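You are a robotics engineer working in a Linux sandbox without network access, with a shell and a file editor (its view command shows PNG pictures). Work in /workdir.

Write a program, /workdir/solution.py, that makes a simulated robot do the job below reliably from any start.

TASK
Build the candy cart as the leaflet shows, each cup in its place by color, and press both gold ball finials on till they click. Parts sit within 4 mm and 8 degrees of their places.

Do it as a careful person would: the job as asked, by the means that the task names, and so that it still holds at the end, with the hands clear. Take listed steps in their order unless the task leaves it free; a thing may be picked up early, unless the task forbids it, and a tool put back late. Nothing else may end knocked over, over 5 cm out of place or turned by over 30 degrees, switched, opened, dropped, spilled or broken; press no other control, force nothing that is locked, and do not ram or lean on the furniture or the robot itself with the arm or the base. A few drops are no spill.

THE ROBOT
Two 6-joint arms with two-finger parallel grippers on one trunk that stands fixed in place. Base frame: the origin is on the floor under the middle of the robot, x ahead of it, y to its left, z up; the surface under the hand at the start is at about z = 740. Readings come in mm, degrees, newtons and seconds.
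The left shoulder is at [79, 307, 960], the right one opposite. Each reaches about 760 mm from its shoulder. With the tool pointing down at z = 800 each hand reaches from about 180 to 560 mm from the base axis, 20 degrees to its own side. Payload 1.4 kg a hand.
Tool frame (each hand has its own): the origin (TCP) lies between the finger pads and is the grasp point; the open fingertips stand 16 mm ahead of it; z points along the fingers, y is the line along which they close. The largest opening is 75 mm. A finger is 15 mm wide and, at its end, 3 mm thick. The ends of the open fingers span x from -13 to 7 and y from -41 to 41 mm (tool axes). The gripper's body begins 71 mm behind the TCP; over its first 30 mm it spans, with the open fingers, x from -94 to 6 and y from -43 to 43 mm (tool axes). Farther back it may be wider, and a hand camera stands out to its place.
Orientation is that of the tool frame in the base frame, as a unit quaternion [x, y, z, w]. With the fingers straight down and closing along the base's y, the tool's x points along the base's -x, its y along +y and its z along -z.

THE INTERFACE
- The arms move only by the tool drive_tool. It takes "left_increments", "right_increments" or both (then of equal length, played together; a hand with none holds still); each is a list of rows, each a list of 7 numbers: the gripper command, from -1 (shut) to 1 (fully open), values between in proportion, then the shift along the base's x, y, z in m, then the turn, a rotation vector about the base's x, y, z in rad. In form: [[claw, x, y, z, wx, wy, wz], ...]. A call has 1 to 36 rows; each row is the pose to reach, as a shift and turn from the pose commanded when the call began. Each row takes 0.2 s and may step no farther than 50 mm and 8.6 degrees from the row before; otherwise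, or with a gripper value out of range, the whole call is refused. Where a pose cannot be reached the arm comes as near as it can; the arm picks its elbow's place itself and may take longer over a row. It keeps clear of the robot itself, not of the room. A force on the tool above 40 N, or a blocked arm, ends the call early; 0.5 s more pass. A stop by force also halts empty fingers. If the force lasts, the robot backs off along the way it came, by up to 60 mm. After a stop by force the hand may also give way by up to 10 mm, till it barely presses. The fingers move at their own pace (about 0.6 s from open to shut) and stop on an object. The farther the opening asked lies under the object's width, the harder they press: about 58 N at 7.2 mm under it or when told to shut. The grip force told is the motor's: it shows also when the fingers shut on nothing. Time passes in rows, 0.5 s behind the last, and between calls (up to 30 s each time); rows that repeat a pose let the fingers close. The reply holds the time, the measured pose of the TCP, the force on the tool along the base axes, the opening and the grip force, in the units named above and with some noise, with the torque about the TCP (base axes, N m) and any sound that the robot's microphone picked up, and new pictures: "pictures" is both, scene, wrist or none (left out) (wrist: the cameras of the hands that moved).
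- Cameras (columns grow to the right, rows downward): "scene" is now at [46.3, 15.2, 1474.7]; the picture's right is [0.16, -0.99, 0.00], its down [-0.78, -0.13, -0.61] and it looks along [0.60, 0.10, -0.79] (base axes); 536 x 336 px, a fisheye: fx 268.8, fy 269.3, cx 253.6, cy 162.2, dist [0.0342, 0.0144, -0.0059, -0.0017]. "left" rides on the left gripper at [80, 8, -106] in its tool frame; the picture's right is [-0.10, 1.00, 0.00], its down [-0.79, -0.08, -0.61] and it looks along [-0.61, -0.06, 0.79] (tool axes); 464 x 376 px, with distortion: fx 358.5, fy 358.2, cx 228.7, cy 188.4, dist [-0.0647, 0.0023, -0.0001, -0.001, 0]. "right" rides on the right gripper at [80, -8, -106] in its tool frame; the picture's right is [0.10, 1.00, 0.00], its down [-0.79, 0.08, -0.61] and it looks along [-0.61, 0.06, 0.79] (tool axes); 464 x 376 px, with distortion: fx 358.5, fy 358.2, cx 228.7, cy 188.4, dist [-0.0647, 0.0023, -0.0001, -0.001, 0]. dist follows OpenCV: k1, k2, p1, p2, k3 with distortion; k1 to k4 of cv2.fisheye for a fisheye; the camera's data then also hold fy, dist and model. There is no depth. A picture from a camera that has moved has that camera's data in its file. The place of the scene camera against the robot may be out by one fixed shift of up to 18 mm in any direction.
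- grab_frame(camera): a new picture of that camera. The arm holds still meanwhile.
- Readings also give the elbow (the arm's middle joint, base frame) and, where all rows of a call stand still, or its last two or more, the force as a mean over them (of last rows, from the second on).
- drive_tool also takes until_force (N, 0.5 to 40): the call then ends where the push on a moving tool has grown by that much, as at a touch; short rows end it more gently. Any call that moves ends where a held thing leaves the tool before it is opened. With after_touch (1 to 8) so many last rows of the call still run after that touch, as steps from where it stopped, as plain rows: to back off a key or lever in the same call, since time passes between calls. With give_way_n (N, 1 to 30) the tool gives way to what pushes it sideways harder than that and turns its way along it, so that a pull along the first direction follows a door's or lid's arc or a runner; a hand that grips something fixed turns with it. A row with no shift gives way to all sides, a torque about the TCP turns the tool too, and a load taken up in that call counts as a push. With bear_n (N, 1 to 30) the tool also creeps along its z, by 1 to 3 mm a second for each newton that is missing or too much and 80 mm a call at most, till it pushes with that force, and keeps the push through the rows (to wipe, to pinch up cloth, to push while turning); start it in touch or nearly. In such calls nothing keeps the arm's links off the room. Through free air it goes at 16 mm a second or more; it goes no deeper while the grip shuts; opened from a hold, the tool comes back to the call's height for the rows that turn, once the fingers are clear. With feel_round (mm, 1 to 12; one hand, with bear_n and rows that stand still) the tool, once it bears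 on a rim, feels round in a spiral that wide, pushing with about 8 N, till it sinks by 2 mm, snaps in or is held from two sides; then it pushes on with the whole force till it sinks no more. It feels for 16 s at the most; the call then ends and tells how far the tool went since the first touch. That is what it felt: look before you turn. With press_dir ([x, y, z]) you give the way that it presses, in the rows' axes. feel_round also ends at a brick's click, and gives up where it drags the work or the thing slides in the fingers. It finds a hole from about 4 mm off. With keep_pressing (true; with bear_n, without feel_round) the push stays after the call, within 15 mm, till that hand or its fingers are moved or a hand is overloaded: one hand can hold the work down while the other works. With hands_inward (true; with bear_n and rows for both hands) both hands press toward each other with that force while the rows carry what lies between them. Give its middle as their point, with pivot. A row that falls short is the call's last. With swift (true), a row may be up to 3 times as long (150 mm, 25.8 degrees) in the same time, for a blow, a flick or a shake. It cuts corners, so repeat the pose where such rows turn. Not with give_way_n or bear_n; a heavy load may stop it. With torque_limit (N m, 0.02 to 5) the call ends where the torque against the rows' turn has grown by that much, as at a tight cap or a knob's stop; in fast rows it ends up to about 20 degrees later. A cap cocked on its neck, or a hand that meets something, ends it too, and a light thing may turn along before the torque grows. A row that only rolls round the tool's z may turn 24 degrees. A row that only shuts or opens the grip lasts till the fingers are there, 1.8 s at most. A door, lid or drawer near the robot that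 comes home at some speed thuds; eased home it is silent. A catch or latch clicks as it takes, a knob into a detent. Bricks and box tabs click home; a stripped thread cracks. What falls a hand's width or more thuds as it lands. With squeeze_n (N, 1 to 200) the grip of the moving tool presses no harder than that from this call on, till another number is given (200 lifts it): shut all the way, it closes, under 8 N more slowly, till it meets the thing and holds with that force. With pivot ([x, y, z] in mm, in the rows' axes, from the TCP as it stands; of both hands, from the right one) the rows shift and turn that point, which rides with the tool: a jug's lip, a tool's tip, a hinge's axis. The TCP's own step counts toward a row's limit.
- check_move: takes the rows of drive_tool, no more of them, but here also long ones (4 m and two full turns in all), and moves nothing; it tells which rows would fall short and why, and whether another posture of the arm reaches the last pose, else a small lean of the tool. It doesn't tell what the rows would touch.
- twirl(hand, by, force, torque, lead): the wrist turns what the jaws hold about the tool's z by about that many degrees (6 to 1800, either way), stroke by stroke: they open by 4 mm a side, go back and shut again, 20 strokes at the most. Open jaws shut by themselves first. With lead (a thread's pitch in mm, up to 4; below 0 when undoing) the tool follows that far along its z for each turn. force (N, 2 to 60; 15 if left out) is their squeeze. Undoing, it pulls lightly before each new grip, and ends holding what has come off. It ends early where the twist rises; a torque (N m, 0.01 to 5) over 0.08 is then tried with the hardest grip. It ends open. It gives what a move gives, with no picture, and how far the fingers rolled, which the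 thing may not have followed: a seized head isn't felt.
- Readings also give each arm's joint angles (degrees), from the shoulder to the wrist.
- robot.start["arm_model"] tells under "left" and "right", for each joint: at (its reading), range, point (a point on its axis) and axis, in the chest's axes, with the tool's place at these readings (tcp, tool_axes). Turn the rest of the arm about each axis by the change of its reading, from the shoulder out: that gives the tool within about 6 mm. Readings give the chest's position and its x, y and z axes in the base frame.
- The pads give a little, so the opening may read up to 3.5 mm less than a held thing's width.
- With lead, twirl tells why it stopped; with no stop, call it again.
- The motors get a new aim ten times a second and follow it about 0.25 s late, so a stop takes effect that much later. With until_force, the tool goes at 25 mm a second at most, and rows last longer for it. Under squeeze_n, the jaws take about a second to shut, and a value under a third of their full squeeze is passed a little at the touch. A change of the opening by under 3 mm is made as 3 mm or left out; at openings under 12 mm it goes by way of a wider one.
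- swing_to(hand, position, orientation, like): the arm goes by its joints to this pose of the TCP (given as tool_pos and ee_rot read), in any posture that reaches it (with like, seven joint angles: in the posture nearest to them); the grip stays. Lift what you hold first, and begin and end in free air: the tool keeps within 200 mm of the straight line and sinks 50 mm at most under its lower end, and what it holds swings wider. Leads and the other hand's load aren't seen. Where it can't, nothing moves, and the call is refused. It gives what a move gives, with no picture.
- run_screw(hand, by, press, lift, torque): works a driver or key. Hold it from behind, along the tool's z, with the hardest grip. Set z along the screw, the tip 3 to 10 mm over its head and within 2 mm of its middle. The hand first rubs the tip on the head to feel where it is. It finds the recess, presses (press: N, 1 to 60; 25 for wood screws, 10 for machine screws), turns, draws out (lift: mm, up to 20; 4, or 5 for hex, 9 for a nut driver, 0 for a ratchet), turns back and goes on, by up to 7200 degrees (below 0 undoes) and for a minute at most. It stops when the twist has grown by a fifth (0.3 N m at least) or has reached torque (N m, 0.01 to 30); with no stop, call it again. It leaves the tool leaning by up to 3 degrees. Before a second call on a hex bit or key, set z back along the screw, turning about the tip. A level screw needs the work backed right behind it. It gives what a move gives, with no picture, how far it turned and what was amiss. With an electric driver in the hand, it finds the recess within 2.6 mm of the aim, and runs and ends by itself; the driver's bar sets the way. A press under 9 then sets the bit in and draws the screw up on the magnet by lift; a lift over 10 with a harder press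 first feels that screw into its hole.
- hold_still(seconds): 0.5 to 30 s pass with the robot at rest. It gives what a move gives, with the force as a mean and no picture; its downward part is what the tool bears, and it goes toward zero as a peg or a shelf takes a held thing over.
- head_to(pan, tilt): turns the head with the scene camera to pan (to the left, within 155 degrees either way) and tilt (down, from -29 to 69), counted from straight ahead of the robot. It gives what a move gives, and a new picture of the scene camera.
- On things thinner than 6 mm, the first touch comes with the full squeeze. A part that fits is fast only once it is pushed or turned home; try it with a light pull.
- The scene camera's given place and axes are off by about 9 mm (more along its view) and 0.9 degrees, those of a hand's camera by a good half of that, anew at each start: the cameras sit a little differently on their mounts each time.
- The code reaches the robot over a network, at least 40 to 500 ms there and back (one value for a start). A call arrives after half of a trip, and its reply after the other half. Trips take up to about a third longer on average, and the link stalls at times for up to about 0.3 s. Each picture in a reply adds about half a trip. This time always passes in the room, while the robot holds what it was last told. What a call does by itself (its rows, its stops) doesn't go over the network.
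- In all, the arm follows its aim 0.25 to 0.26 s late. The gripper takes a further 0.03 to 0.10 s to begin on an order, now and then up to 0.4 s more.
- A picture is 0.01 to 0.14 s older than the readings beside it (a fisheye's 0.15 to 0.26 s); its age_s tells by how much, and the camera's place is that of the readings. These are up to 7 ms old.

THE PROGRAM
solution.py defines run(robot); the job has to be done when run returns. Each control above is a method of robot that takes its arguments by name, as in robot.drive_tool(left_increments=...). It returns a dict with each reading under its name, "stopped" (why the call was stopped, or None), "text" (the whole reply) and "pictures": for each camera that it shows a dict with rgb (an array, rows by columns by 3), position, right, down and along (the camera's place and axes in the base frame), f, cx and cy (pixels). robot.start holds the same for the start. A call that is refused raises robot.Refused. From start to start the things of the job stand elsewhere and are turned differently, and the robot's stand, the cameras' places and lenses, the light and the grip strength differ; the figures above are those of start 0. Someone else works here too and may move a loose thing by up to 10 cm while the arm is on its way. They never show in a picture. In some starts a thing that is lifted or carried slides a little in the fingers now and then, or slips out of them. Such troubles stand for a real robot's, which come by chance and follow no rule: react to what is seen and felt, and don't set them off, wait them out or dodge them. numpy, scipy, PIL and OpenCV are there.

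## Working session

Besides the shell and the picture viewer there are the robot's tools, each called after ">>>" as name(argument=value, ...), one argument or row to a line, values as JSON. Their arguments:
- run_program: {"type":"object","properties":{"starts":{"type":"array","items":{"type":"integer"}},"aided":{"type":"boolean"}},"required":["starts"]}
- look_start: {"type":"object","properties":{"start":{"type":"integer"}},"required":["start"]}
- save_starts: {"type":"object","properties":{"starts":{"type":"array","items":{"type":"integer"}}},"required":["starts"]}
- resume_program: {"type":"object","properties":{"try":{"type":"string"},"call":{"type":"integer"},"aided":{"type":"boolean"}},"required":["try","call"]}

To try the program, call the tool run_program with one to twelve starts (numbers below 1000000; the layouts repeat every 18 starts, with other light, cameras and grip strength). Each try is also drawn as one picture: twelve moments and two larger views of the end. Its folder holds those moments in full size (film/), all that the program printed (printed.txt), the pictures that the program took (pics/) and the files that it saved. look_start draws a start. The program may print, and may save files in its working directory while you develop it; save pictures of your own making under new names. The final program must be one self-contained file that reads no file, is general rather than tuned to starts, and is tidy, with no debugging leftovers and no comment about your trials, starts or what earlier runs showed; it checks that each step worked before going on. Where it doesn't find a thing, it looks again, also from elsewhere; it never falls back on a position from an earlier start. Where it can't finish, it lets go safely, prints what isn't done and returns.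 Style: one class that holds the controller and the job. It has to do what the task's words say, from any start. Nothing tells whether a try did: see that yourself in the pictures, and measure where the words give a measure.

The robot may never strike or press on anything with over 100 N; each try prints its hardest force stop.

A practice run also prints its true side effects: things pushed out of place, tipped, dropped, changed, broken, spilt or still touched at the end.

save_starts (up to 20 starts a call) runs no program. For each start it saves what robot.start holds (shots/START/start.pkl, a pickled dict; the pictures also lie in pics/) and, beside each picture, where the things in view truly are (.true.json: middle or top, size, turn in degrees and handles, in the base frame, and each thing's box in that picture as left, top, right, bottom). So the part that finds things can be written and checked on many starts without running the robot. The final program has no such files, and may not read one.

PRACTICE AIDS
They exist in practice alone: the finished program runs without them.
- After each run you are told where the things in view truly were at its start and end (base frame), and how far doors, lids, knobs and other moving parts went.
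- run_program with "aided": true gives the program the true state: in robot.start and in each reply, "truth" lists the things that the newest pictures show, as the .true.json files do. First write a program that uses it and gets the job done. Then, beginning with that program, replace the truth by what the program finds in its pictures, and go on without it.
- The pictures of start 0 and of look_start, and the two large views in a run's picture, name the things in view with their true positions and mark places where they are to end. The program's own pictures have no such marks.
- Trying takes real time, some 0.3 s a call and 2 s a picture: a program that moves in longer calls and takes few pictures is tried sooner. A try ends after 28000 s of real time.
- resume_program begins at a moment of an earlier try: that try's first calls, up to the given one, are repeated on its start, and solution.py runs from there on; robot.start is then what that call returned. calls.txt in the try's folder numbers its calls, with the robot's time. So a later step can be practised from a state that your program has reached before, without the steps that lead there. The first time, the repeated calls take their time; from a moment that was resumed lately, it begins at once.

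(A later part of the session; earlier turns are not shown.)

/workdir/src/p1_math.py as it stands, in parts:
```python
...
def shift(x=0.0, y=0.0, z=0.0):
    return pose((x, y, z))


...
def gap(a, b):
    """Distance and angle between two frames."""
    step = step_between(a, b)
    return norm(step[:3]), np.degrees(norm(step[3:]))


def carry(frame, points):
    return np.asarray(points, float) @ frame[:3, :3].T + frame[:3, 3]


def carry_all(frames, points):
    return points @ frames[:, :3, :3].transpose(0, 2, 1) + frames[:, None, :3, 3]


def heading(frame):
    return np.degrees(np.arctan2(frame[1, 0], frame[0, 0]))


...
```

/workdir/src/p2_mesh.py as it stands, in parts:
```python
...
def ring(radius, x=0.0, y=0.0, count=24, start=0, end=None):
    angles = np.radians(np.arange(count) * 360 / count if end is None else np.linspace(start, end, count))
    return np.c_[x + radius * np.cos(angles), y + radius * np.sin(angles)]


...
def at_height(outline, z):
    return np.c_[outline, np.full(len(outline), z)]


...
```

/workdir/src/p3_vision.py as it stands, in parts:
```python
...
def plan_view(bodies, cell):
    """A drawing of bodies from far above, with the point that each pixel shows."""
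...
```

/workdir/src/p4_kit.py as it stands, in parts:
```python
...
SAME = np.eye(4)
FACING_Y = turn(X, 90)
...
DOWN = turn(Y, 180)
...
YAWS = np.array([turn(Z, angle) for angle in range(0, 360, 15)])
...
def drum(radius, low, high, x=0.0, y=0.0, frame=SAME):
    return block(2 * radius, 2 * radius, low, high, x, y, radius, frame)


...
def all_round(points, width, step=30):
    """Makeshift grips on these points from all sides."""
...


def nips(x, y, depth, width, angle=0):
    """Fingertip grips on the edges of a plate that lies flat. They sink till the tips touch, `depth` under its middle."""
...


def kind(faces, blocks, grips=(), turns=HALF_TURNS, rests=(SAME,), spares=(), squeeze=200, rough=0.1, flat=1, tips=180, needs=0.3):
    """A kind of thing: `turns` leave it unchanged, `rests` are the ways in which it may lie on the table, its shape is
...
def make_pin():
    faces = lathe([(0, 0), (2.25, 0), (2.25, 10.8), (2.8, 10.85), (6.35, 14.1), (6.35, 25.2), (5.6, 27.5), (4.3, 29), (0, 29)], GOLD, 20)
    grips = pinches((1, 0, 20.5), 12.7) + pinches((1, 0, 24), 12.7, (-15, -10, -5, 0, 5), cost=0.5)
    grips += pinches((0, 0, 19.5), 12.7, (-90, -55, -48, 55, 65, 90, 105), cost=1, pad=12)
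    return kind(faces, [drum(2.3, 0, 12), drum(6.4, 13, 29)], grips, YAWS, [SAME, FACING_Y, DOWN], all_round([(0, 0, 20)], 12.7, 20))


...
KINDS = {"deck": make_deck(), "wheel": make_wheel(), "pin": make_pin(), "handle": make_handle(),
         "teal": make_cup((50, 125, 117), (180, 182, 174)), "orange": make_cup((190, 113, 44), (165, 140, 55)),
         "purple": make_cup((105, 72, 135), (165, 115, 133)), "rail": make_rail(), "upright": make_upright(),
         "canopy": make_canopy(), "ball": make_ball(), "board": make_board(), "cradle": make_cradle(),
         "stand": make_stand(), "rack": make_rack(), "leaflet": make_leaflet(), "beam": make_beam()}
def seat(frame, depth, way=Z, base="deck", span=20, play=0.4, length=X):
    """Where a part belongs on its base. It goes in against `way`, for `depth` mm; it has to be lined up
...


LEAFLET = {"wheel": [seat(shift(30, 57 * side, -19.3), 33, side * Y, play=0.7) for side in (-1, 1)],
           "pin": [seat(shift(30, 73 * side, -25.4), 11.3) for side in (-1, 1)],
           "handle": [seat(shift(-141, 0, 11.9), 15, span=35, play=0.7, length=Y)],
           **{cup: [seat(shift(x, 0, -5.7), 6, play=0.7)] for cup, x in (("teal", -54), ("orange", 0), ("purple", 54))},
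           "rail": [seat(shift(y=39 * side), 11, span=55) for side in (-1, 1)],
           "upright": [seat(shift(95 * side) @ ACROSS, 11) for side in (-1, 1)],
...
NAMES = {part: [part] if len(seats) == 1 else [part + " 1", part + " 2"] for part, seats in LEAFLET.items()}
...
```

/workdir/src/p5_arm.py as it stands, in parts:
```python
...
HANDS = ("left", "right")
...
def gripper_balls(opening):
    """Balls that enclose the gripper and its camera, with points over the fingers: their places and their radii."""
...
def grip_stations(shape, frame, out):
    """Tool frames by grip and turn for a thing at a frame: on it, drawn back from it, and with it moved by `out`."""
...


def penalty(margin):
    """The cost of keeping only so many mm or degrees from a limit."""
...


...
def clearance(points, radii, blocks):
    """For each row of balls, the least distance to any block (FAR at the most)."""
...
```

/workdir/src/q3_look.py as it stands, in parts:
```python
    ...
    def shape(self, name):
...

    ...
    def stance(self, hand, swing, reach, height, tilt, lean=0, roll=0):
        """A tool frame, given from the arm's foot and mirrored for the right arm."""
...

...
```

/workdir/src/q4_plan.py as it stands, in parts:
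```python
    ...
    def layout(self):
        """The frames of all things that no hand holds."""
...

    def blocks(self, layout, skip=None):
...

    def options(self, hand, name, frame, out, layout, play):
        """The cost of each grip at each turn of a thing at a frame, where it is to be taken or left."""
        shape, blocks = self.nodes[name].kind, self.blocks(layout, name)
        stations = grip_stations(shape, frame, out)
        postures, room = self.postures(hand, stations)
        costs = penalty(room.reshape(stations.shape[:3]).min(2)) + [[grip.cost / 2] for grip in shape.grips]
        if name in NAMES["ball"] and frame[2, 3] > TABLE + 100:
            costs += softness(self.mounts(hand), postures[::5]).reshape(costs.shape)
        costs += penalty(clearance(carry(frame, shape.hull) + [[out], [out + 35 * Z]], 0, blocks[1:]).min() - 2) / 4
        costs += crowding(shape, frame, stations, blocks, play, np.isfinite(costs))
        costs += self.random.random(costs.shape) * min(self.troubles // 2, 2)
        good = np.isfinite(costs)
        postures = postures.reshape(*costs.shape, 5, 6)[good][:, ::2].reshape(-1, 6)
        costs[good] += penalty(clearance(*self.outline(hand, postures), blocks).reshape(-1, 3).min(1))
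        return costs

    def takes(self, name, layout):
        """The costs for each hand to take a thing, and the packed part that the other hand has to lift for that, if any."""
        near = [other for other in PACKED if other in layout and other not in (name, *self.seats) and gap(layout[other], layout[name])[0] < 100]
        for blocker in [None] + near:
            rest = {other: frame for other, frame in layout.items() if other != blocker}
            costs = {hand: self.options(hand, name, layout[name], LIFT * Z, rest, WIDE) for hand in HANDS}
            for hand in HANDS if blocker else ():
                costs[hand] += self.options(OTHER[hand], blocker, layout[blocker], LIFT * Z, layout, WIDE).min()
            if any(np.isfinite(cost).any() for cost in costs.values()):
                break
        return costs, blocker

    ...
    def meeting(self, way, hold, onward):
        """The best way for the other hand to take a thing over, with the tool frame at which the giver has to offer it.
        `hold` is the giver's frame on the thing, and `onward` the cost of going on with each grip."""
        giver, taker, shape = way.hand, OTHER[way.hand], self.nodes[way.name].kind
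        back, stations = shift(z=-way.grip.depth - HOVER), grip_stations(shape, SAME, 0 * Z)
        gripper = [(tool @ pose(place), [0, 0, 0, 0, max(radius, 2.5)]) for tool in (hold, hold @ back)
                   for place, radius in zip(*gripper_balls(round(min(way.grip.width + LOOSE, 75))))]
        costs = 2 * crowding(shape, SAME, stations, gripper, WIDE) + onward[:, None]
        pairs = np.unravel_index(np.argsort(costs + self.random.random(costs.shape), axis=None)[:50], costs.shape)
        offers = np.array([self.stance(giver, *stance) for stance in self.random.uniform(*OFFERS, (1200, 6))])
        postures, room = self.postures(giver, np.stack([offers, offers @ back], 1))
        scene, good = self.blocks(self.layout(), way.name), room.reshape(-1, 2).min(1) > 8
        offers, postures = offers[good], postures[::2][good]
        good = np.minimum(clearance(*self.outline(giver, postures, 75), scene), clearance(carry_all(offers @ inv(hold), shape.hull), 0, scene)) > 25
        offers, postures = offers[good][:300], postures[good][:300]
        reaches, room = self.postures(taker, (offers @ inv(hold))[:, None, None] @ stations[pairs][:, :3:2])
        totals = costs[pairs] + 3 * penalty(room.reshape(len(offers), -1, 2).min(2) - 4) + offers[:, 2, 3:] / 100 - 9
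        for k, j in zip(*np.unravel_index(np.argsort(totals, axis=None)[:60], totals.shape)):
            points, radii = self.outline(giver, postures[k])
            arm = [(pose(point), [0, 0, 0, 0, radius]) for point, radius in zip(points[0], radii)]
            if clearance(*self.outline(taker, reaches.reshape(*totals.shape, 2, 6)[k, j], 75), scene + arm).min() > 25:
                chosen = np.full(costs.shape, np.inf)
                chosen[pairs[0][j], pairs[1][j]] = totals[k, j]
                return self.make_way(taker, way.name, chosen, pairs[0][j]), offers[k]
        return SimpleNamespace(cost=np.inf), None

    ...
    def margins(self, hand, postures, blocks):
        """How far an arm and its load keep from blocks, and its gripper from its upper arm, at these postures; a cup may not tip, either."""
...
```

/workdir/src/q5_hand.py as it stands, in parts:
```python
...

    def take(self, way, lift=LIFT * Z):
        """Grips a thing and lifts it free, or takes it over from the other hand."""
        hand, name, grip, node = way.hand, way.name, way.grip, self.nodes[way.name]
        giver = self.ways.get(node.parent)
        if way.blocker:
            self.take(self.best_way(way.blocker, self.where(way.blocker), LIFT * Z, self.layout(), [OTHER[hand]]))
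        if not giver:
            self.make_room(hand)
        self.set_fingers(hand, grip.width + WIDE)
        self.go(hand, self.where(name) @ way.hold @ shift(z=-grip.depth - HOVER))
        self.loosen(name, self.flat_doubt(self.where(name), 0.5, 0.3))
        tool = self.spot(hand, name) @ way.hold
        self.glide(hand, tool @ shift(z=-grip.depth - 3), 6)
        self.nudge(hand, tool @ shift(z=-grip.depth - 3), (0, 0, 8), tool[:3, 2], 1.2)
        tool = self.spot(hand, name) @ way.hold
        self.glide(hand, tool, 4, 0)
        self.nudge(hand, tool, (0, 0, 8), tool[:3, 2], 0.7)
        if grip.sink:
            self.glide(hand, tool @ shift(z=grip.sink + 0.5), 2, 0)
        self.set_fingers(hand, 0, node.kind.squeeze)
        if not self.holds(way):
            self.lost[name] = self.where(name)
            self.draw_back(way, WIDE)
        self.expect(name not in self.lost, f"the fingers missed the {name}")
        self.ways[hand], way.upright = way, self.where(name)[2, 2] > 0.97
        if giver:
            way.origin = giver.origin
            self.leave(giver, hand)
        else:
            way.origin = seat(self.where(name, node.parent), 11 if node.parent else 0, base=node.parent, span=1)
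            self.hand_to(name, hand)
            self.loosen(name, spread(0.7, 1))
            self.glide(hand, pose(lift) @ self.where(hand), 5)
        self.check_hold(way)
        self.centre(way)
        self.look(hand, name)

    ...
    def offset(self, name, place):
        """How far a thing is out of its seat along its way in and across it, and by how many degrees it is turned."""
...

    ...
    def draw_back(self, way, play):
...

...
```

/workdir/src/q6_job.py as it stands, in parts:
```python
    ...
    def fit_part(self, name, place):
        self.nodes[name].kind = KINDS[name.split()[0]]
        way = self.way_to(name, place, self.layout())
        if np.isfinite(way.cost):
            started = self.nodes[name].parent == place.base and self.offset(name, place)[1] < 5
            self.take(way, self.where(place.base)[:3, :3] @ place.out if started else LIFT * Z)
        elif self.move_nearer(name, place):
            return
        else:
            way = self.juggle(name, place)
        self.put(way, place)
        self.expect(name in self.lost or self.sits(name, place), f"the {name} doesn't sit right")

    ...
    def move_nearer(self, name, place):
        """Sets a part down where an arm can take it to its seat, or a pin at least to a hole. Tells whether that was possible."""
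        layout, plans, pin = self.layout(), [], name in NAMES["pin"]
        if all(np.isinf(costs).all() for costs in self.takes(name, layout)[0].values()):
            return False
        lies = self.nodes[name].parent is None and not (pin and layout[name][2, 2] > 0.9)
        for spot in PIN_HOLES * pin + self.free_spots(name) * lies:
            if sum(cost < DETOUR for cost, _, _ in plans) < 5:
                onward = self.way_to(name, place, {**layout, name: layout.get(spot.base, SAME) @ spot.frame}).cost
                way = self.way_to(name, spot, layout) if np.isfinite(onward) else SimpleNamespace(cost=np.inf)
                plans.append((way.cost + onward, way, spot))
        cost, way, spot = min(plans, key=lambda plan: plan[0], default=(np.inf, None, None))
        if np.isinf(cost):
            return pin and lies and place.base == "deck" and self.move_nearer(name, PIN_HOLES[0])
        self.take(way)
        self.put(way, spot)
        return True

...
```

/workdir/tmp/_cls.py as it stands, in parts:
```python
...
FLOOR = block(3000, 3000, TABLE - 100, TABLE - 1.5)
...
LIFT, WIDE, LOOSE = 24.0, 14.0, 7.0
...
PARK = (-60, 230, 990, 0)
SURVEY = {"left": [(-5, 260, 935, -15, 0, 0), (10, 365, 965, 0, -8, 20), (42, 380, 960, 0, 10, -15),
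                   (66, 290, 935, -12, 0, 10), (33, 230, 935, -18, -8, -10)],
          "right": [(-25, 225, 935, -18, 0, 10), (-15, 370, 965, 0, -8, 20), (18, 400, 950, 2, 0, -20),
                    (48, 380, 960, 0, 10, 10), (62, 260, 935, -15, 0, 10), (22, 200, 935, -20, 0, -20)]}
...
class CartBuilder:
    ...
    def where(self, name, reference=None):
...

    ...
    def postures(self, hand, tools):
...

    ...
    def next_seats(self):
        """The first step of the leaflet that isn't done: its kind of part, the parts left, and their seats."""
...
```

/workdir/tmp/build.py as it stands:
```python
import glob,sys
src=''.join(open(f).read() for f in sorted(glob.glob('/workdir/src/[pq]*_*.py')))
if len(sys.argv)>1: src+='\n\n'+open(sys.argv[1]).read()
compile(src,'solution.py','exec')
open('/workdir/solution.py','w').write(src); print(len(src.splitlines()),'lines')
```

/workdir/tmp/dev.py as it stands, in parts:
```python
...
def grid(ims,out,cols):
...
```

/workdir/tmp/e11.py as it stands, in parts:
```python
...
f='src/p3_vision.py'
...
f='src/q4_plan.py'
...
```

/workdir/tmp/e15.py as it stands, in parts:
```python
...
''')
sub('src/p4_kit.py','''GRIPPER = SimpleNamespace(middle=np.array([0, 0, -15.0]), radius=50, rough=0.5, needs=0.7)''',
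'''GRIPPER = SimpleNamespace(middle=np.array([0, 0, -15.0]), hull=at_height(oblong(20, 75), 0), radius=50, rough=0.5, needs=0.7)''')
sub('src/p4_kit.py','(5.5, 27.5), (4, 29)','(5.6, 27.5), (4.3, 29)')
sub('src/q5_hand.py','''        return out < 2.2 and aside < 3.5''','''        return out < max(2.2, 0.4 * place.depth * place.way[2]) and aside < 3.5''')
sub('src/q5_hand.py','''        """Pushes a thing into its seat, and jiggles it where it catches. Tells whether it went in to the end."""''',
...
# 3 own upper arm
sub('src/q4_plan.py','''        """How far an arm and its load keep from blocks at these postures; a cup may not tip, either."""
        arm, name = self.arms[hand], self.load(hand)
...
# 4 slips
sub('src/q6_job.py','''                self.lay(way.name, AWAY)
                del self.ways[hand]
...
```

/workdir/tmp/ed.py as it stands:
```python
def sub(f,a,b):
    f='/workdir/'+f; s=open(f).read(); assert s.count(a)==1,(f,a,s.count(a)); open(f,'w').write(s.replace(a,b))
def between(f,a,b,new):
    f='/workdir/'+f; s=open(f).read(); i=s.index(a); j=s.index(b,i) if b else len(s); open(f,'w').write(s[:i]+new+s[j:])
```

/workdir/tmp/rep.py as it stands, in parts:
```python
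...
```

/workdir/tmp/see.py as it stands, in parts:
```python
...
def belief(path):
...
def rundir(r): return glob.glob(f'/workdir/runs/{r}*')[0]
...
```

```bash
cd /workdir/tmp; OMP_NUM_THREADS=1 python3 - <<'EOF'
from see import *
b=belief(rundir('032_start36')+'/ck86.pkl')
for h in HANDS:
    T=[b.stance(h,*PARK)]+[b.stance(h,*s) for s in SURVEY[h]]
    P,room=b.postures(h,T); print(h,b.margins(h,P,[]),room)
L=b.layout()
for n in L:
    if n.split()[0] in('pin','stand','board','deck','cradle','ball','rack'): print(n,L[n][:3,3],round(heading(L[n])))
for n in NAMES['pin']:
  for blocker in (None,'board'):
    rest={o:f for o,f in L.items() if o!=blocker}
    for h in HANDS:
        for play in (WIDE,LOOSE):
            c=b.options(h,n,L[n],LIFT*Z,rest,play); sh=b.nodes[n].kind; st=grip_stations(sh,L[n],LIFT*Z)
            idx=np.argwhere(np.isfinite(c))
            if not len(idx): print(n,blocker,h,play,'none'); continue
            out=[]
            for g,t in idx:
                cam=(st[g,t,2]@b.arms[h].camera)[:3,3]; p=carry(L[n],sh.middle); line=p+np.linspace(0.1,1,20)[:,None]*(cam-p)
                out.append((round(c[g,t],1),int(g),int(t),round(float(clearance(line[None],0,b.blocks({'beam':L['beam']})[1:])[0]))))
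            print(n,blocker,h,play,len(out),sorted(out)[:4],'visible',[o for o in sorted(out) if o[3]>5][:3])
EOF
```

```text
left [43.87 52.07 60.   60.   60.   38.42] [10.59  8.58  7.9   7.07  9.19  8.1 ]
right [40.4  39.06 60.   60.   60.   55.43 39.49] [10.81  8.97  7.63  9.32  5.85  8.43  8.59]
rack [245.1  305.7  758.05] 0
deck [365.65  -6.06 805.95] -102
stand [ 235.75 -238.48  758.  ] -90
cradle [224.73  70.85 740.  ] 0
ball 1 [ 246.76 -350.41  740.01] 0
ball 2 [ 269.82 -412.51  740.01] 0
pin 1 [ 202.88 -125.68  740.  ] 0
pin 2 [ 194.   -233.61  769.  ] 180
board [ 235.75 -238.48  758.  ] -90
pin 1 None left 14.0 2 [(np.float64(2.2), 11, 0, -5), (np.float64(2.5), 10, 0, 3)] visible []
pin 1 None left 7.0 3 [(np.float64(2.8), 11, 0, -5), (np.float64(2.9), 10, 0, 3), (np.float64(5.0), 9, 23, 14)] visible [(np.float64(5.0), 9, 23, 14)]
pin 1 None right 14.0 2 [(np.float64(2.8), 10, 0, 3), (np.float64(2.8), 11, 0, -6)] visible []
pin 1 None right 7.0 3 [(np.float64(2.8), 11, 0, -6), (np.float64(3.1), 10, 0, 3), (np.float64(4.7), 9, 23, 11)] visible [(np.float64(4.7), 9, 23, 11)]
pin 1 board left 14.0 2 [(np.float64(2.3), 11, 0, -5), (np.float64(2.5), 10, 0, 3)] visible []
pin 1 board left 7.0 3 [(np.float64(2.7), 10, 0, 3), (np.float64(3.0), 11, 0, -5), (np.float64(4.7), 9, 23, 14)] visible [(np.float64(4.7), 9, 23, 14)]
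pin 1 board right 14.0 2 [(np.float64(2.2), 11, 0, -6), (np.float64(2.4), 10, 0, 3)] visible []
pin 1 board right 7.0 3 [(np.float64(2.1), 11, 0, -6), (np.float64(3.2), 10, 0, 3), (np.float64(4.2), 9, 23, 11)] visible [(np.float64(4.2), 9, 23, 11)]
pin 2 None left 14.0 none
pin 2 None left 7.0 none
pin 2 None right 14.0 none
pin 2 None right 7.0 none
pin 2 board left 14.0 none
pin 2 board left 7.0 none
pin 2 board right 14.0 none
pin 2 board right 7.0 none
```

```bash
cd /workdir/tmp; python3 rep.py 033 36 | cut -c1-220 | head -60
```

```text
033_start36 
   [43] DROP wheel 2 44/54 [298. 49.5 861. ]
   [45] TROUBLE dropped
   [60] find wheel 2 4 True [ 0. 0. 5000.] -> [282. 36.1 747. ] [ 0.5 0.9 -0. ]
   [60] at wheel 2 None [282. 36.1 747. ] x [ 0.9 -0.5 0. ] y [ 0. -0. -1.] z [ 0.5 0.9 -0. ]
   [60] TROUBLE no arm can fit the wheel 2
   [73] at wheel 2 None [281.8 36.2 747.2] x [ 0.9 -0.5 0. ] y [ 0. -0. -1.] z [ 0.5 0.9 -0. ]
   [73] TROUBLE no arm can fit the wheel 2
   [86] at wheel 2 None [281.7 36.3 747.4] x [ 0.9 -0.5 0. ] y [ 0. -0. -1.] z [ 0.5 0.9 -0. ]
   [86] GAVE UP wheel 2
   [95] None {'left hand out of reach, approached as far as the arm can': "row 12 (row 12: the arm would meet the robot's body; short by 5.0 mm and 8.0 degrees)"} []
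   [98] at wheel 1 rack [244.9 253.7 790.5] x [-0. 1. -0.1] y [-1. -0. 0.] z [0. 0.1 1. ]
   [107] None {'left hand out of reach, approached as far as the arm can': "row 12 (row 12: the arm would meet the robot's body; short by 6.0 mm and 9.0 degrees)"} []
   [110] at wheel 1 rack [245.1 253.5 790.2] x [-0. 1. -0.1] y [-1. -0. 0.] z [0. 0.1 1. ]
   [146] GAVE UP wheel 1
   [166] TROUBLE the pin 2 isn't where it was
   boa>st3 
   [223] None {'right hand out of reach, approached as far as the arm can': "row 4 (row 4: the arm would meet the robot's body; short by 4.0 mm and 5.0 degrees)"} []
   [224] None {'right hand out of reach, approached as far as the arm can': "row 2 (row 2: the arm would meet the robot's body; short by 5.0 mm and 6.0 degrees)"} []
   [229] at pin 2 None [ 195.6 -233.9 754.4] x [ 1. 0. -0.] y [-0. 1. -0.] z [0. 0. 1.]
   [243] TROUBLE the pin 2 isn't where it was
   boa>st5 
   [344] at pin 2 None [ 195.3 -233.8 754.3] x [ 1. 0. -0.] y [-0. 1. -0.] z [0. 0. 1.]
   boa>st2 
   [588] TROUBLE the pin 2 won't go in
   pin>No12 
   [601] find pin 2 2 False [ 195.5 -233.6 739.7] -> [ 195.5 -233.6 739.7] [0. 0. 1.]
   boa>st14 
   [653] find pin 2 4 True [ 195.5 -233.6 739.7] -> [ 181.3 -237.5 746.4] [ 0.6 -0.8 0. ]
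   [653] at pin 2 None [ 190.2 -248.9 746.4] x [0.8 0.6 0. ] y [-0. 0. 1.] z [ 0.6 -0.8 0. ]
   [668] DROP pin 1 16/24 [268.2 -59.5 806.5]
   [670] TROUBLE dropped
   [686] find pin 1 4 True [ 0. 0. 5000.] -> [251.4 2.1 746.4] [ 0.3 -1. 0. ]
   [686] at pin 1 None [255.2 -11.9 746.4] x [ 1. 0.3 -0. ] y [0. 0. 1.] z [ 0.3 -1. 0. ]
   [686] TROUBLE no arm can fit the pin 1
   [686] GAVE UP pin 1
   [686] TROUBLE no arm can fit the pin 2
   [702] at pin 2 None [ 190.3 -249.1 746.3] x [0.8 0.6 0. ] y [-0. -0. 1.] z [ 0.6 -0.8 -0. ]
   [719] at pin 2 None [ 190.3 -249.2 746.3] x [0.8 0.6 0. ] y [-0. -0. 1.] z [ 0.6 -0.8 -0. ]
   [751] at pin 2 None [ 190.3 -249.2 746.3] x [0.8 0.6 0. ] y [-0. -0. 1.] z [ 0.6 -0.8 0. ]
   [767] at pin 2 None [ 190.3 -249.2 746.3] x [0.8 0.6 0. ] y [-0. -0. 1.] z [ 0.6 -0.8 0. ]
   [767] GAVE UP pin 2
    real 1694 cpu 318
```

```bash
cd /workdir/tmp; OMP_NUM_THREADS=1 python3 - <<'EOF'
from see import *
import glob
b=belief(rundir('033_start36')+'/ck146.pkl')
L=b.layout()
for n in L:
    if n.split()[0] in('pin','stand','board','deck','cradle','ball','rack'): print(n,L[n][:3,3],round(heading(L[n])),L[n][2,2])
for n in NAMES['pin'][1:]:
  for blocker in (None,'board'):
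    rest={o:f for o,f in L.items() if o!=blocker}
    for h in HANDS:
        for play in (WIDE,LOOSE):
            c=b.options(h,n,L[n],LIFT*Z,rest,play); sh=b.nodes[n].kind; st=grip_stations(sh,L[n],LIFT*Z)
            idx=np.argwhere(np.isfinite(c))
            if not len(idx): print(n,blocker,h,play,'none'); continue
            out=[]
            for g,t in idx:
                vis=[]
                for k in (2,1):
                  cam=(st[g,t,k]@b.arms[h].camera)[:3,3]; p=carry(L[n],sh.middle); line=p+np.linspace(0.1,1,20)[:,None]*(cam-p)
                  vis.append(round(float(clearance(line[None],0,b.blocks({'beam':L['beam']})[1:])[0])))
                out.append((round(float(c[g,t]),1),int(g),int(t),*vis))
            print(n,blocker,h,play,len(out),sorted(out)[:6],'visible',[o for o in sorted(out) if o[3]>2][:3])
print([(k,round(float(np.degrees(np.arccos(-g.frame[2,2])))),g.frame[:3,3].round(1)) for k,g in enumerate(KINDS['pin'].grips)])
EOF
sed -n '/^\[146\]/,/^\[250\]/p' ../runs/033_start36/dbg.txt | grep -v "^\[2[5-9]\|^\[[3-9][0-9][0-9]" | cut -c1-170 | head -30
```

```text
rack [245.43 305.42 758.08] 0 0.9999999441939572
deck [364.32  -5.3  805.85] -103 0.9999996385888024
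stand [ 236.03 -238.36  758.03] -90 0.9999999577176487
cradle [225.45  70.18 740.02] 0 0.9999999857198422
ball 1 [ 247.06 -350.01  740.  ] 0 0.9999999999912754
ball 2 [ 270.06 -411.96  740.  ] 0 0.9999999999905923
pin 1 [ 203.9  -125.32  740.  ] 0 0.9999999993213415
pin 2 [ 195.47 -232.58  740.  ] 0 0.9999999997693508
board [ 236.08 -238.02  758.34] -90 0.9999203648298947
pin 2 None left 14.0 none
pin 2 None left 7.0 none
pin 2 None right 14.0 none
pin 2 None right 7.0 none
pin 2 board left 14.0 5 [(1.7, 8, 14, 60, 60), (2.5, 10, 2, -2, -5), (2.5, 11, 2, -6, -10), (3.0, 9, 2, 6, 2), (7.2, 9, 3, 9, 5)] visible [(1.7, 8, 14, 60, 60), (3.0, 9, 2, 6, 2), (7.2, 9, 3, 9, 5)]
pin 2 board left 7.0 6 [(1.4, 8, 14, 60, 60), (1.9, 10, 2, -2, -5), (2.0, 2, 2, -2, -6), (2.0, 9, 2, 6, 2), (2.3, 11, 2, -6, -10), (5.9, 9, 3, 9, 5)] visible [(1.4, 8, 14, 60, 60), (2.0, 9, 2, 6, 2), (5.9, 9, 3, 9, 5)]
pin 2 board right 14.0 25 [(1.2, 10, 0, -2, -7), (1.4, 9, 0, 4, -1), (1.5, 2, 0, -2, -7), (1.6, 9, 1, 6, 2), (1.6, 9, 23, 4, -1), (1.6, 10, 1, -2, -5)] visible [(1.4, 9, 0, 4, -1), (1.6, 9, 1, 6, 2), (1.6, 9, 23, 4, -1)]
pin 2 board right 7.0 29 [(1.2, 10, 0, -2, -7), (1.4, 9, 0, 4, -1), (1.4, 9, 1, 6, 2), (1.4, 9, 23, 4, -1), (1.4, 10, 1, -2, -5), (1.4, 10, 23, -2, -6)] visible [(1.4, 9, 0, 4, -1), (1.4, 9, 1, 6, 2), (1.4, 9, 23, 4, -1)]
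[(0, 30, array([ 5. ,  0. , 27.4])), (1, 20, array([ 3.7,  0. , 28. ])), (2, 10, array([ 2.4,  0. , 28.4])), (3, 0, array([ 1. ,  0. , 28.5])), (4, 10, array([-0.4,  0. , 28.4])), (5, 20, array([-1.7,  0. , 28. ])), (6, 30, array([-3. ,  0. , 27.4])), (7, 40, array([-4.1,  0. , 26.6])), (8, 50, array([-5.1,  0. , 25.6])), (9, 15, array([ 3.1,  0. , 31.7])), (10, 10, array([ 2.4,  0. , 31.9])), (11, 5, array([ 1.7,  0. , 32. ])), (12, 0, array([ 1.,  0., 32.])), (13, 5, array([ 0.3,  0. , 32. ])), (14, 90, array([12. ,  0. , 19.5])), (15, 55, array([ 9.8,  0. , 26.4])), (16, 48, array([ 8.9,  0. , 27.5])), (17, 55, array([-9.8,  0. , 26.4])), (18, 65, array([-10.9,   0. ,  24.6])), (19, 90, array([-12. ,   0. ,  19.5])), (20, 105, array([-11.6,   0. ,  16.4]))]
[146] !! at wheel 1 rack [245.  253.4 790.5] x [-0.   1.  -0.1] y [-1. -0.  0.] z [0.  0.1 1. ]
[146] !! TROUBLE no arm can fit the wheel 1
[146] !! GAVE UP wheel 1
[146] == step pin t=326
[146]  take pin 2 right #10 w12.7 cost 3.0 tilt 10 at [ 197.9 -232.6  771.9]
[146]  take board left #7 w4 cost 1.0 tilt 30 at [ 236.6 -234.   795.3]
[149]  look l board:0.53/121/4/2.3
[152]  look l board:0.52/126/3/0.6
[162]  look l board:0.41/161/1/1.0 board:0.42/161/0/1.2
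[162]   held 3.0 [ 0.6  0.  -0.9 -0.  -1.9  0. ]
[166]  look r pin 2:0.00/49/0/0.2 pin 2:0.05/51/6/19.8
[166] !! TROUBLE the pin 2 isn't where it was
[166] == step pin t=368
[170]  look l stand:0.85/272/2/1.2 board:0.43/159/0/0.6 board:0.44/161/0/0.5
[172]  look l stand:0.85/308/1/0.5 board:0.42/163/0/0.2 board:0.42/157/0/0.2
[179]   adv 7.0 [ 0.4  0.5 13.1  7.6] -> [ 2.2 -1.4 10.5  0.5] 10.5
[182]  look l stand:0.85/310/9/2.4 board:0.42/163/0/0.2 board:0.41/158/0/0.6
[187]  look l stand:0.86/301/1/0.6 board:0.42/160/1/0.4 board:0.44/156/0/1.0
[193]   swing board 1.8 1 [ 0.2 -0.1 14.2  4.6] -> [ 1.6 -1.7 11.3  0.8]
[194]   adv 7.0 [ 1.6 -1.7 11.3  0.8] -> [ 2.7 -1.5 10.4  0.4] 10.4
[196]   watch ['left'] [ 175.  -501.2  992.1] [ 0. -0. -1.]
[197]  look l stand:0.84/311/3/1.3 board:0.42/162/0/0.2 board:0.41/156/0/0.3
[199]  look l stand:0.85/319/7/1.6 board:0.41/160/0/0.2 board:0.41/160/0/0.4
[207]   swing board 1.8 2 [ 0.1 -0.4 14.5  2.3] -> [-1.2 -1.3  1.1  0.5]
[208]   adv 7.0 [-1.2 -1.3  1.1  0.5] -> [ 0.5 -1.1  0.8  0.4] 0.8
[209]   adv 2.0 [ 0.5 -1.1  0.8  0.4] -> [ 0.1 -0.4  0.6  0.2] 0.6
[210]  look l stand:0.84/327/1/0.5 board:0.43/155/0/0.4 board:0.43/167/0/0.7
[210]   in hand [ 1.1 -0.  -1.3 -0.1 -1.7  0. ]
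[214]  look l stand:0.83/208/1/0.8 board:0.57/107/3/2.1
[214] ** put board l stand x3 [ 0.2 -0.4  0.6  0.4]
```

View /workdir/start0/pics/000_scene.png

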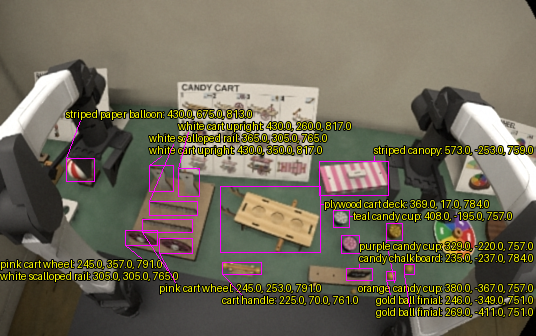

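```bash
cd /workdir/tmp; cat > e16.py <<'EOF'
from ed import *
sub('src/q4_plan.py','''        postures = postures.reshape(*costs.shape, 5, 6)[good][:, ::2].reshape(-1, 6)
''','''        postures = postures.reshape(*costs.shape, 5, 6)[good][:, ::2].reshape(-1, 6)
        sights = np.linspace(carry(frame, shape.middle), (stations[good][:, 2] @ self.arms[hand].camera)[:, :3, 3], 20, axis=1)
        costs[good] += 2 * penalty(clearance(sights, 0, KINDS["beam"].blocks))
''')
sub('src/q4_plan.py','''np.linspace(carry(frame, shape.middle), (stations[good][:, 2] @ self.arms[hand].camera)[:, :3, 3], 20, axis=1)''','''np.linspace(carry(frame, [shape.middle]), (stations[good][:, 2] @ self.arms[hand].camera)[:, :3, 3], 20, axis=1)''')
EOF
python3 e16.py; python3 build.py x_dev.py; cat > w2.py <<'EOF'
from see import *
cases=[('033_start36',60,'wheel 2'),('033_start36',686,'pin 1'),('033_start36',686,'pin 2'),('033_start43',206,None),('033_start42',609,None),('033_start43',664,None)]
ims=[]
for r,ck,name in cases:
    d=rundir(r); cks=sorted(int(f.split('ck')[-1][:-4]) for f in glob.glob(d+'/ck*.pkl')); b=belief(f'{d}/ck{ck}.pkl'); b.troubles=0
    part,names,seats=b.next_seats(); name=name or b.dropped; L=b.layout()
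    b.nodes[name].kind=KINDS[name.split()[0]].awkward
    print(r,ck,name,L[name][:3,3],b.nodes[name].parent,[[round(float(b.options(h,name,L[name],LIFT*Z,L,p).min()),1) for h in HANDS] for p in (14,8,5)])
    c=carry(L[name],b.nodes[name].kind.middle)
    dr=plan_view([(b.nodes[n].kind.mesh,shift(-c[0],-c[1],-740)@L[n]) for n in L if n not in('leaflet',) and L[n][2,3]<2000],1.2)
    ims.append(cv2.resize(np.clip(dr.colours[dr.face],0,255).astype(np.uint8)[...,::-1],None,fx=1.6,fy=1.6))
grid(ims,'/tmp/see.png',3)
EOF
OMP_NUM_THREADS=1 python3 w2.py
```

```text
2272 lines
033_start36 60 wheel 2 [282.04  36.14 746.99] None [[inf, inf], [inf, inf], [inf, inf]]
033_start36 686 pin 1 [251.44   2.09 746.35] None [[inf, inf], [4.8, inf], [3.4, inf]]
033_start36 686 pin 2 [ 181.29 -237.66  746.35] None [[inf, inf], [inf, inf], [inf, inf]]
033_start43 206 pin 1 [ 467.93 -200.22  746.34] None [[inf, inf], [inf, inf], [inf, inf]]
033_start42 609 rail 1 [424.3   54.59 808.69] None [[inf, inf], [inf, inf], [inf, inf]]
033_start43 664 upright 1 [430.34  99.52 806.05] None [[inf, inf], [inf, inf], [inf, inf]]
```

View /tmp/see.png

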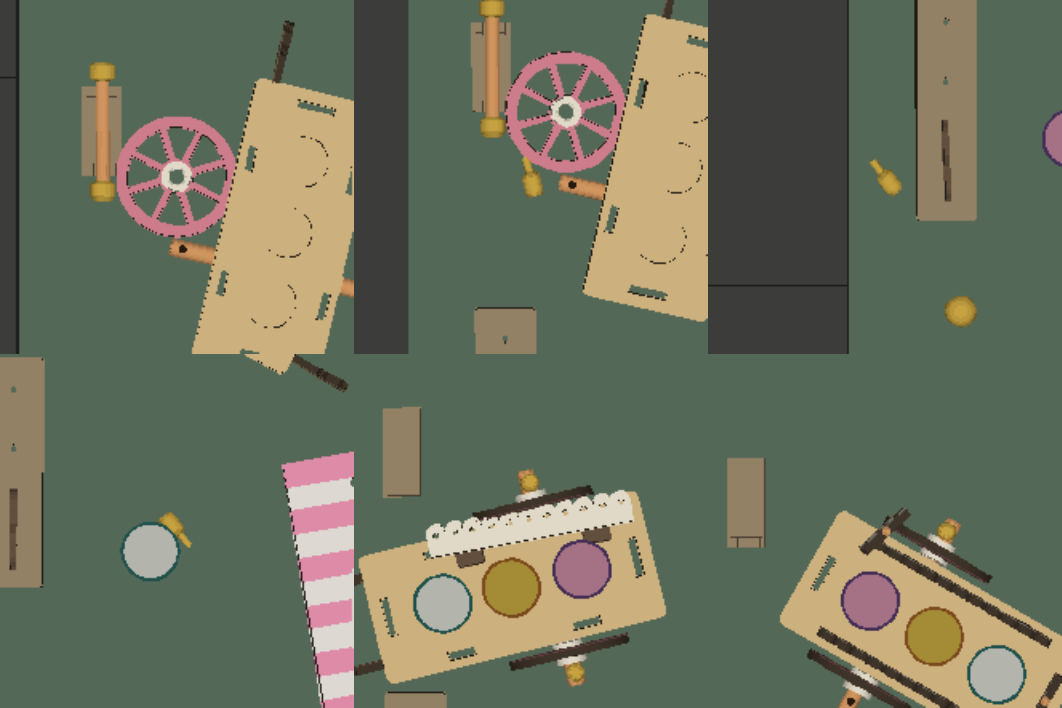

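```bash
cd /workdir/tmp; cat > e17.py <<'EOF'
from ed import *
sub('src/q4_plan.py','''        costs += penalty(clearance(carry(frame, shape.hull) + [[out], [out + 35 * Z]], 0, blocks[1:]).min() - 2) / 4
''','''        lifted, higher = clearance(carry(frame, shape.hull) + [[out], [out + 35 * Z]], 0, blocks[1:])
        costs += penalty(min(lifted, higher) - 2 if self.troubles < 2 else lifted + 3) / 4
''')
sub('src/q4_plan.py','''    def takes(self, name, layout):''','''    def wide(self):
        """How much wider than a thing the fingers open to take it: less after troubles, since it may lie in a tight place."""
        return max(WIDE - 3 * self.troubles, 6)

    def takes(self, name, layout):''')
sub('src/q4_plan.py','LIFT * Z, rest, WIDE)','LIFT * Z, rest, self.wide())')
sub('src/q4_plan.py','LIFT * Z, layout, WIDE)','LIFT * Z, layout, self.wide())')
sub('src/q4_plan.py','stations, gripper, WIDE)','stations, gripper, self.wide())')
sub('src/q5_hand.py','grip.width + WIDE)','grip.width + self.wide())')
sub('src/q5_hand.py','self.draw_back(way, WIDE)','self.draw_back(way, self.wide())')
sub('src/p4_kit.py','''    return kind(faces, [drum(2.3, 0, 12), drum(6.4, 13, 29)], grips, YAWS, [SAME, FACING_Y, DOWN], all_round([(0, 0, 20)], 12.7, 20))''',
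'''    spares = all_round([(0, 0, 20)], 12.7, 20) + nips(0, 14.5, 6.3, 29)
    return kind(faces, [drum(2.3, 0, 12), drum(6.4, 13, 29)], grips, YAWS, [SAME, FACING_Y, DOWN], spares)''')
EOF
python3 e17.py; python3 build.py x_dev.py; sed -i 's/b.troubles=0/b.troubles=2/' w2.py; OMP_NUM_THREADS=1 python3 w2.py; OMP_NUM_THREADS=1 python3 dry.py 0 2 8 | cut -c1-400
```

```text
2278 lines
033_start36 60 wheel 2 [282.04  36.14 746.99] None [[6.0, 6.4], [6.3, 5.8], [6.3, 6.1]]
033_start36 686 pin 1 [251.44   2.09 746.35] None [[inf, inf], [5.7, inf], [3.4, inf]]
033_start36 686 pin 2 [ 181.29 -237.66  746.35] None [[inf, inf], [inf, inf], [inf, inf]]
033_start43 206 pin 1 [ 467.93 -200.22  746.34] None [[inf, inf], [inf, inf], [inf, inf]]
033_start42 609 rail 1 [424.3   54.59 808.69] None [[inf, inf], [inf, inf], [inf, inf]]
033_start43 664 upright 1 [430.34  99.52 806.05] None [[0.9, 1.0], [1.0, 1.0], [1.0, 1.2]]
The cart is built.
0 271 2222 decklNone wheel2l wheel1r pin2l boardrstand pin1l handlel tealr oranger purpler rail1l rail2l upright1l upright2l canopyr ball1r ball2r boardl ['[229] !! soft r [0.]', '[243] !! soft r [0.]'] [270] ** real 78 cpu 75
The cart is built.
2 263 2102 decklNone wheel1r wheel2l pin2r pin1l handlel tealr oranger purpler rail2l rail1l upright1l upright2r canopyr ball2r ball1r boardr ['[222] !! soft r [0.]', '[236] !! soft r [2.9]'] [262] ** real 48 cpu 121
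The cart is built.
8 266 2009 decklNone wheel2l wheel1l pin2r pin1rstand pin1l handlel tealr oranger purpler rail1l rail2l upright1l upright2l canopyr ball1r ball2r boardr ['[225] !! soft r [1.7]', '[239] !! soft r [0.]'] [265] ** real 42 cpu 161
```

```bash
cd /workdir/tmp; cat > w3.py <<'EOF'
from see import *
for r,ck in [('033_start43',206),('033_start42',609)]:
    b=belief(f'{rundir(r)}/ck{ck}.pkl'); b.troubles=3; name=b.dropped; L=b.layout(); shape=b.nodes[name].kind=KINDS[name.split()[0]].awkward
    frame=L[name]; out=LIFT*Z; print(name,frame[:3,:3].round(2).tolist(),{n:round(float(clearance(carry(frame,shape.hull)+[[out]],0,b.blocks({n:L[n]})[1:]).min()),1) for n in L if n!=name and gap(L[n],frame)[0]<130})
    st=grip_stations(shape,frame,out); ok=np.max([b.postures(h,st)[1].reshape(st.shape[:3]).min(2) for h in HANDS],0)>1
    rows=[]
    for g,t in np.argwhere(ok):
        pl,rad=gripper_balls(round(shape.grips[g].width+6)); pts=carry_all(st[g,t],pl)
        C={n:clearance(pts,rad,b.blocks({n:L[n]})[1:]).min() for n in L if n!=name and gap(L[n],frame)[0]<200}; C['floor']=clearance(pts,rad,[FLOOR]).min(); C['own']=clearance(pts[:3],rad,[(frame@p,s) for p,s in shape.blocks]).min()
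        k=min(C,key=C.get); rows.append((round(float(C[k]),1),k,int(g),int(t),shape.grips[g].width,round(float(np.degrees(np.arccos(-st[g,t,0][2,2]))))))
    print(sorted(rows,reverse=True)[:10])
EOF
OMP_NUM_THREADS=1 python3 w3.py
```

```text
pin 1 [[-0.75, -0.0, -0.66], [-0.66, 0.0, 0.75], [0.0, 1.0, -0.0]] {'teal': -3.4}
[(3.1, 'own', 39, 11, 29, 0), (2.8, 'floor', 39, 12, 29, 15), (2.6, 'teal', 40, 12, 29, 0), (2.3, 'teal', 40, 13, 29, 15), (1.4, 'teal', 41, 13, 29, 0), (1.2, 'teal', 41, 14, 29, 15), (0.3, 'teal', 42, 15, 29, 15), (0.3, 'teal', 42, 14, 29, 0), (0.0, 'teal', 39, 10, 29, 15), (-0.9, 'teal', 40, 11, 29, 15)]
rail 1 [[-0.98, -0.0, -0.18], [-0.18, 0.01, 0.98], [-0.0, 1.0, -0.01]] {'deck': 24.3, 'teal': 7.8, 'orange': 5.8, 'purple': -2.9, 'pin 1': 26.5, 'pin 2': 60.0, 'wheel 1': 60.0, 'wheel 2': 0.8}
[(3.0, 'own', 97, 1, 24.3, 0), (2.6, 'deck', 98, 1, 24.3, 15), (2.5, 'deck', 38, 1, 24.3, 15), (2.1, 'teal', 37, 1, 24.3, 0), (0.6, 'purple', 99, 1, 24.3, 30), (0.6, 'deck', 39, 1, 24.3, 30), (-0.0, 'own', 36, 1, 24.3, 15), (-2.3, 'own', 58, 1, 24.3, 15), (-2.4, 'own', 59, 1, 24.3, 30), (-2.7, 'own', 57, 1, 24.3, 0)]
```

```bash
cd /workdir/tmp; cat > e18.py <<'EOF'
from ed import *
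sub('src/q4_plan.py','''    def takes(self, name, layout):''','''    def lift(self, name, layout):
        """The way in which a thing comes free: out of its seat, or upward; aslant if it lies loose under the edge of something."""
        node, lifts = self.nodes[name], np.vstack([LIFT * Z, at_height(ring(10, count=8), LIFT)])
        for place in LEAFLET.get(name.split()[0], ()):
            if node.parent == place.base and self.offset(name, place)[1] < 5:
                return self.where(place.base)[:3, :3] @ place.out
        room = clearance(carry(layout[name], node.kind.hull) + lifts[:, None], 0, self.blocks(layout, name)[1:])
        return lifts[0 if node.parent or room[0] > 3 else room.argmax()]

    def takes(self, name, layout):''')
sub('src/q4_plan.py','''self.options(hand, name, layout[name], LIFT * Z, rest, self.wide())''','''self.options(hand, name, layout[name], self.lift(name, rest), rest, self.wide())''')
sub('src/q5_hand.py','''    def take(self, way, lift=LIFT * Z):''','''    def take(self, way):''')
sub('src/q5_hand.py','''            way.origin = seat(self.where(name, node.parent), 11 if node.parent else 0, base=node.parent, span=1)
''','''            lift = self.lift(name, self.layout())
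            way.origin = seat(self.where(name, node.parent), 11 if node.parent else 0, base=node.parent, span=1)
''')
sub('src/q6_job.py','''            started = self.nodes[name].parent == place.base and self.offset(name, place)[1] < 5
            self.take(way, self.where(place.base)[:3, :3] @ place.out if started else LIFT * Z)
''','''            self.take(way)
''')
EOF
python3 e18.py; python3 build.py x_dev.py; sed -i 's/LIFT\*Z,L,p/b.lift(name,L),L,p/' w2.py; OMP_NUM_THREADS=1 python3 w2.py; OMP_NUM_THREADS=1 python3 dry.py 0 | cut -c1-400; cat cfg.json
```

```text
2287 lines
033_start36 60 wheel 2 [282.04  36.14 746.99] None [[6.0, 6.4], [6.3, 5.8], [6.3, 6.1]]
033_start36 686 pin 1 [251.44   2.09 746.35] None [[inf, inf], [5.7, inf], [3.4, inf]]
033_start36 686 pin 2 [ 181.29 -237.66  746.35] None [[inf, inf], [inf, inf], [inf, inf]]
033_start43 206 pin 1 [ 467.93 -200.22  746.34] None [[inf, 6.4], [inf, 7.3], [inf, 6.7]]
033_start42 609 rail 1 [424.3   54.59 808.69] None [[8.0, inf], [7.5, 8.6], [7.3, 7.6]]
033_start43 664 upright 1 [430.34  99.52 806.05] None [[0.7, 0.7], [0.8, 0.8], [0.7, 1.0]]
The cart is built.
0 271 2222 decklNone wheel2l wheel1r pin2l boardrstand pin1l handlel tealr oranger purpler rail1l rail2l upright1l upright2l canopyr ball1r ball2r boardl ['[229] !! soft r [0.]', '[243] !! soft r [0.]'] [270] ** real 76 cpu 74
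{}
```

```bash
cd /workdir/tmp; printf '\n\ndef run(robot):\n    CartBuilder(robot).build()\n' > ../src/q7_run.py; python3 build.py x_dev.py
```

```text
2291 lines
```

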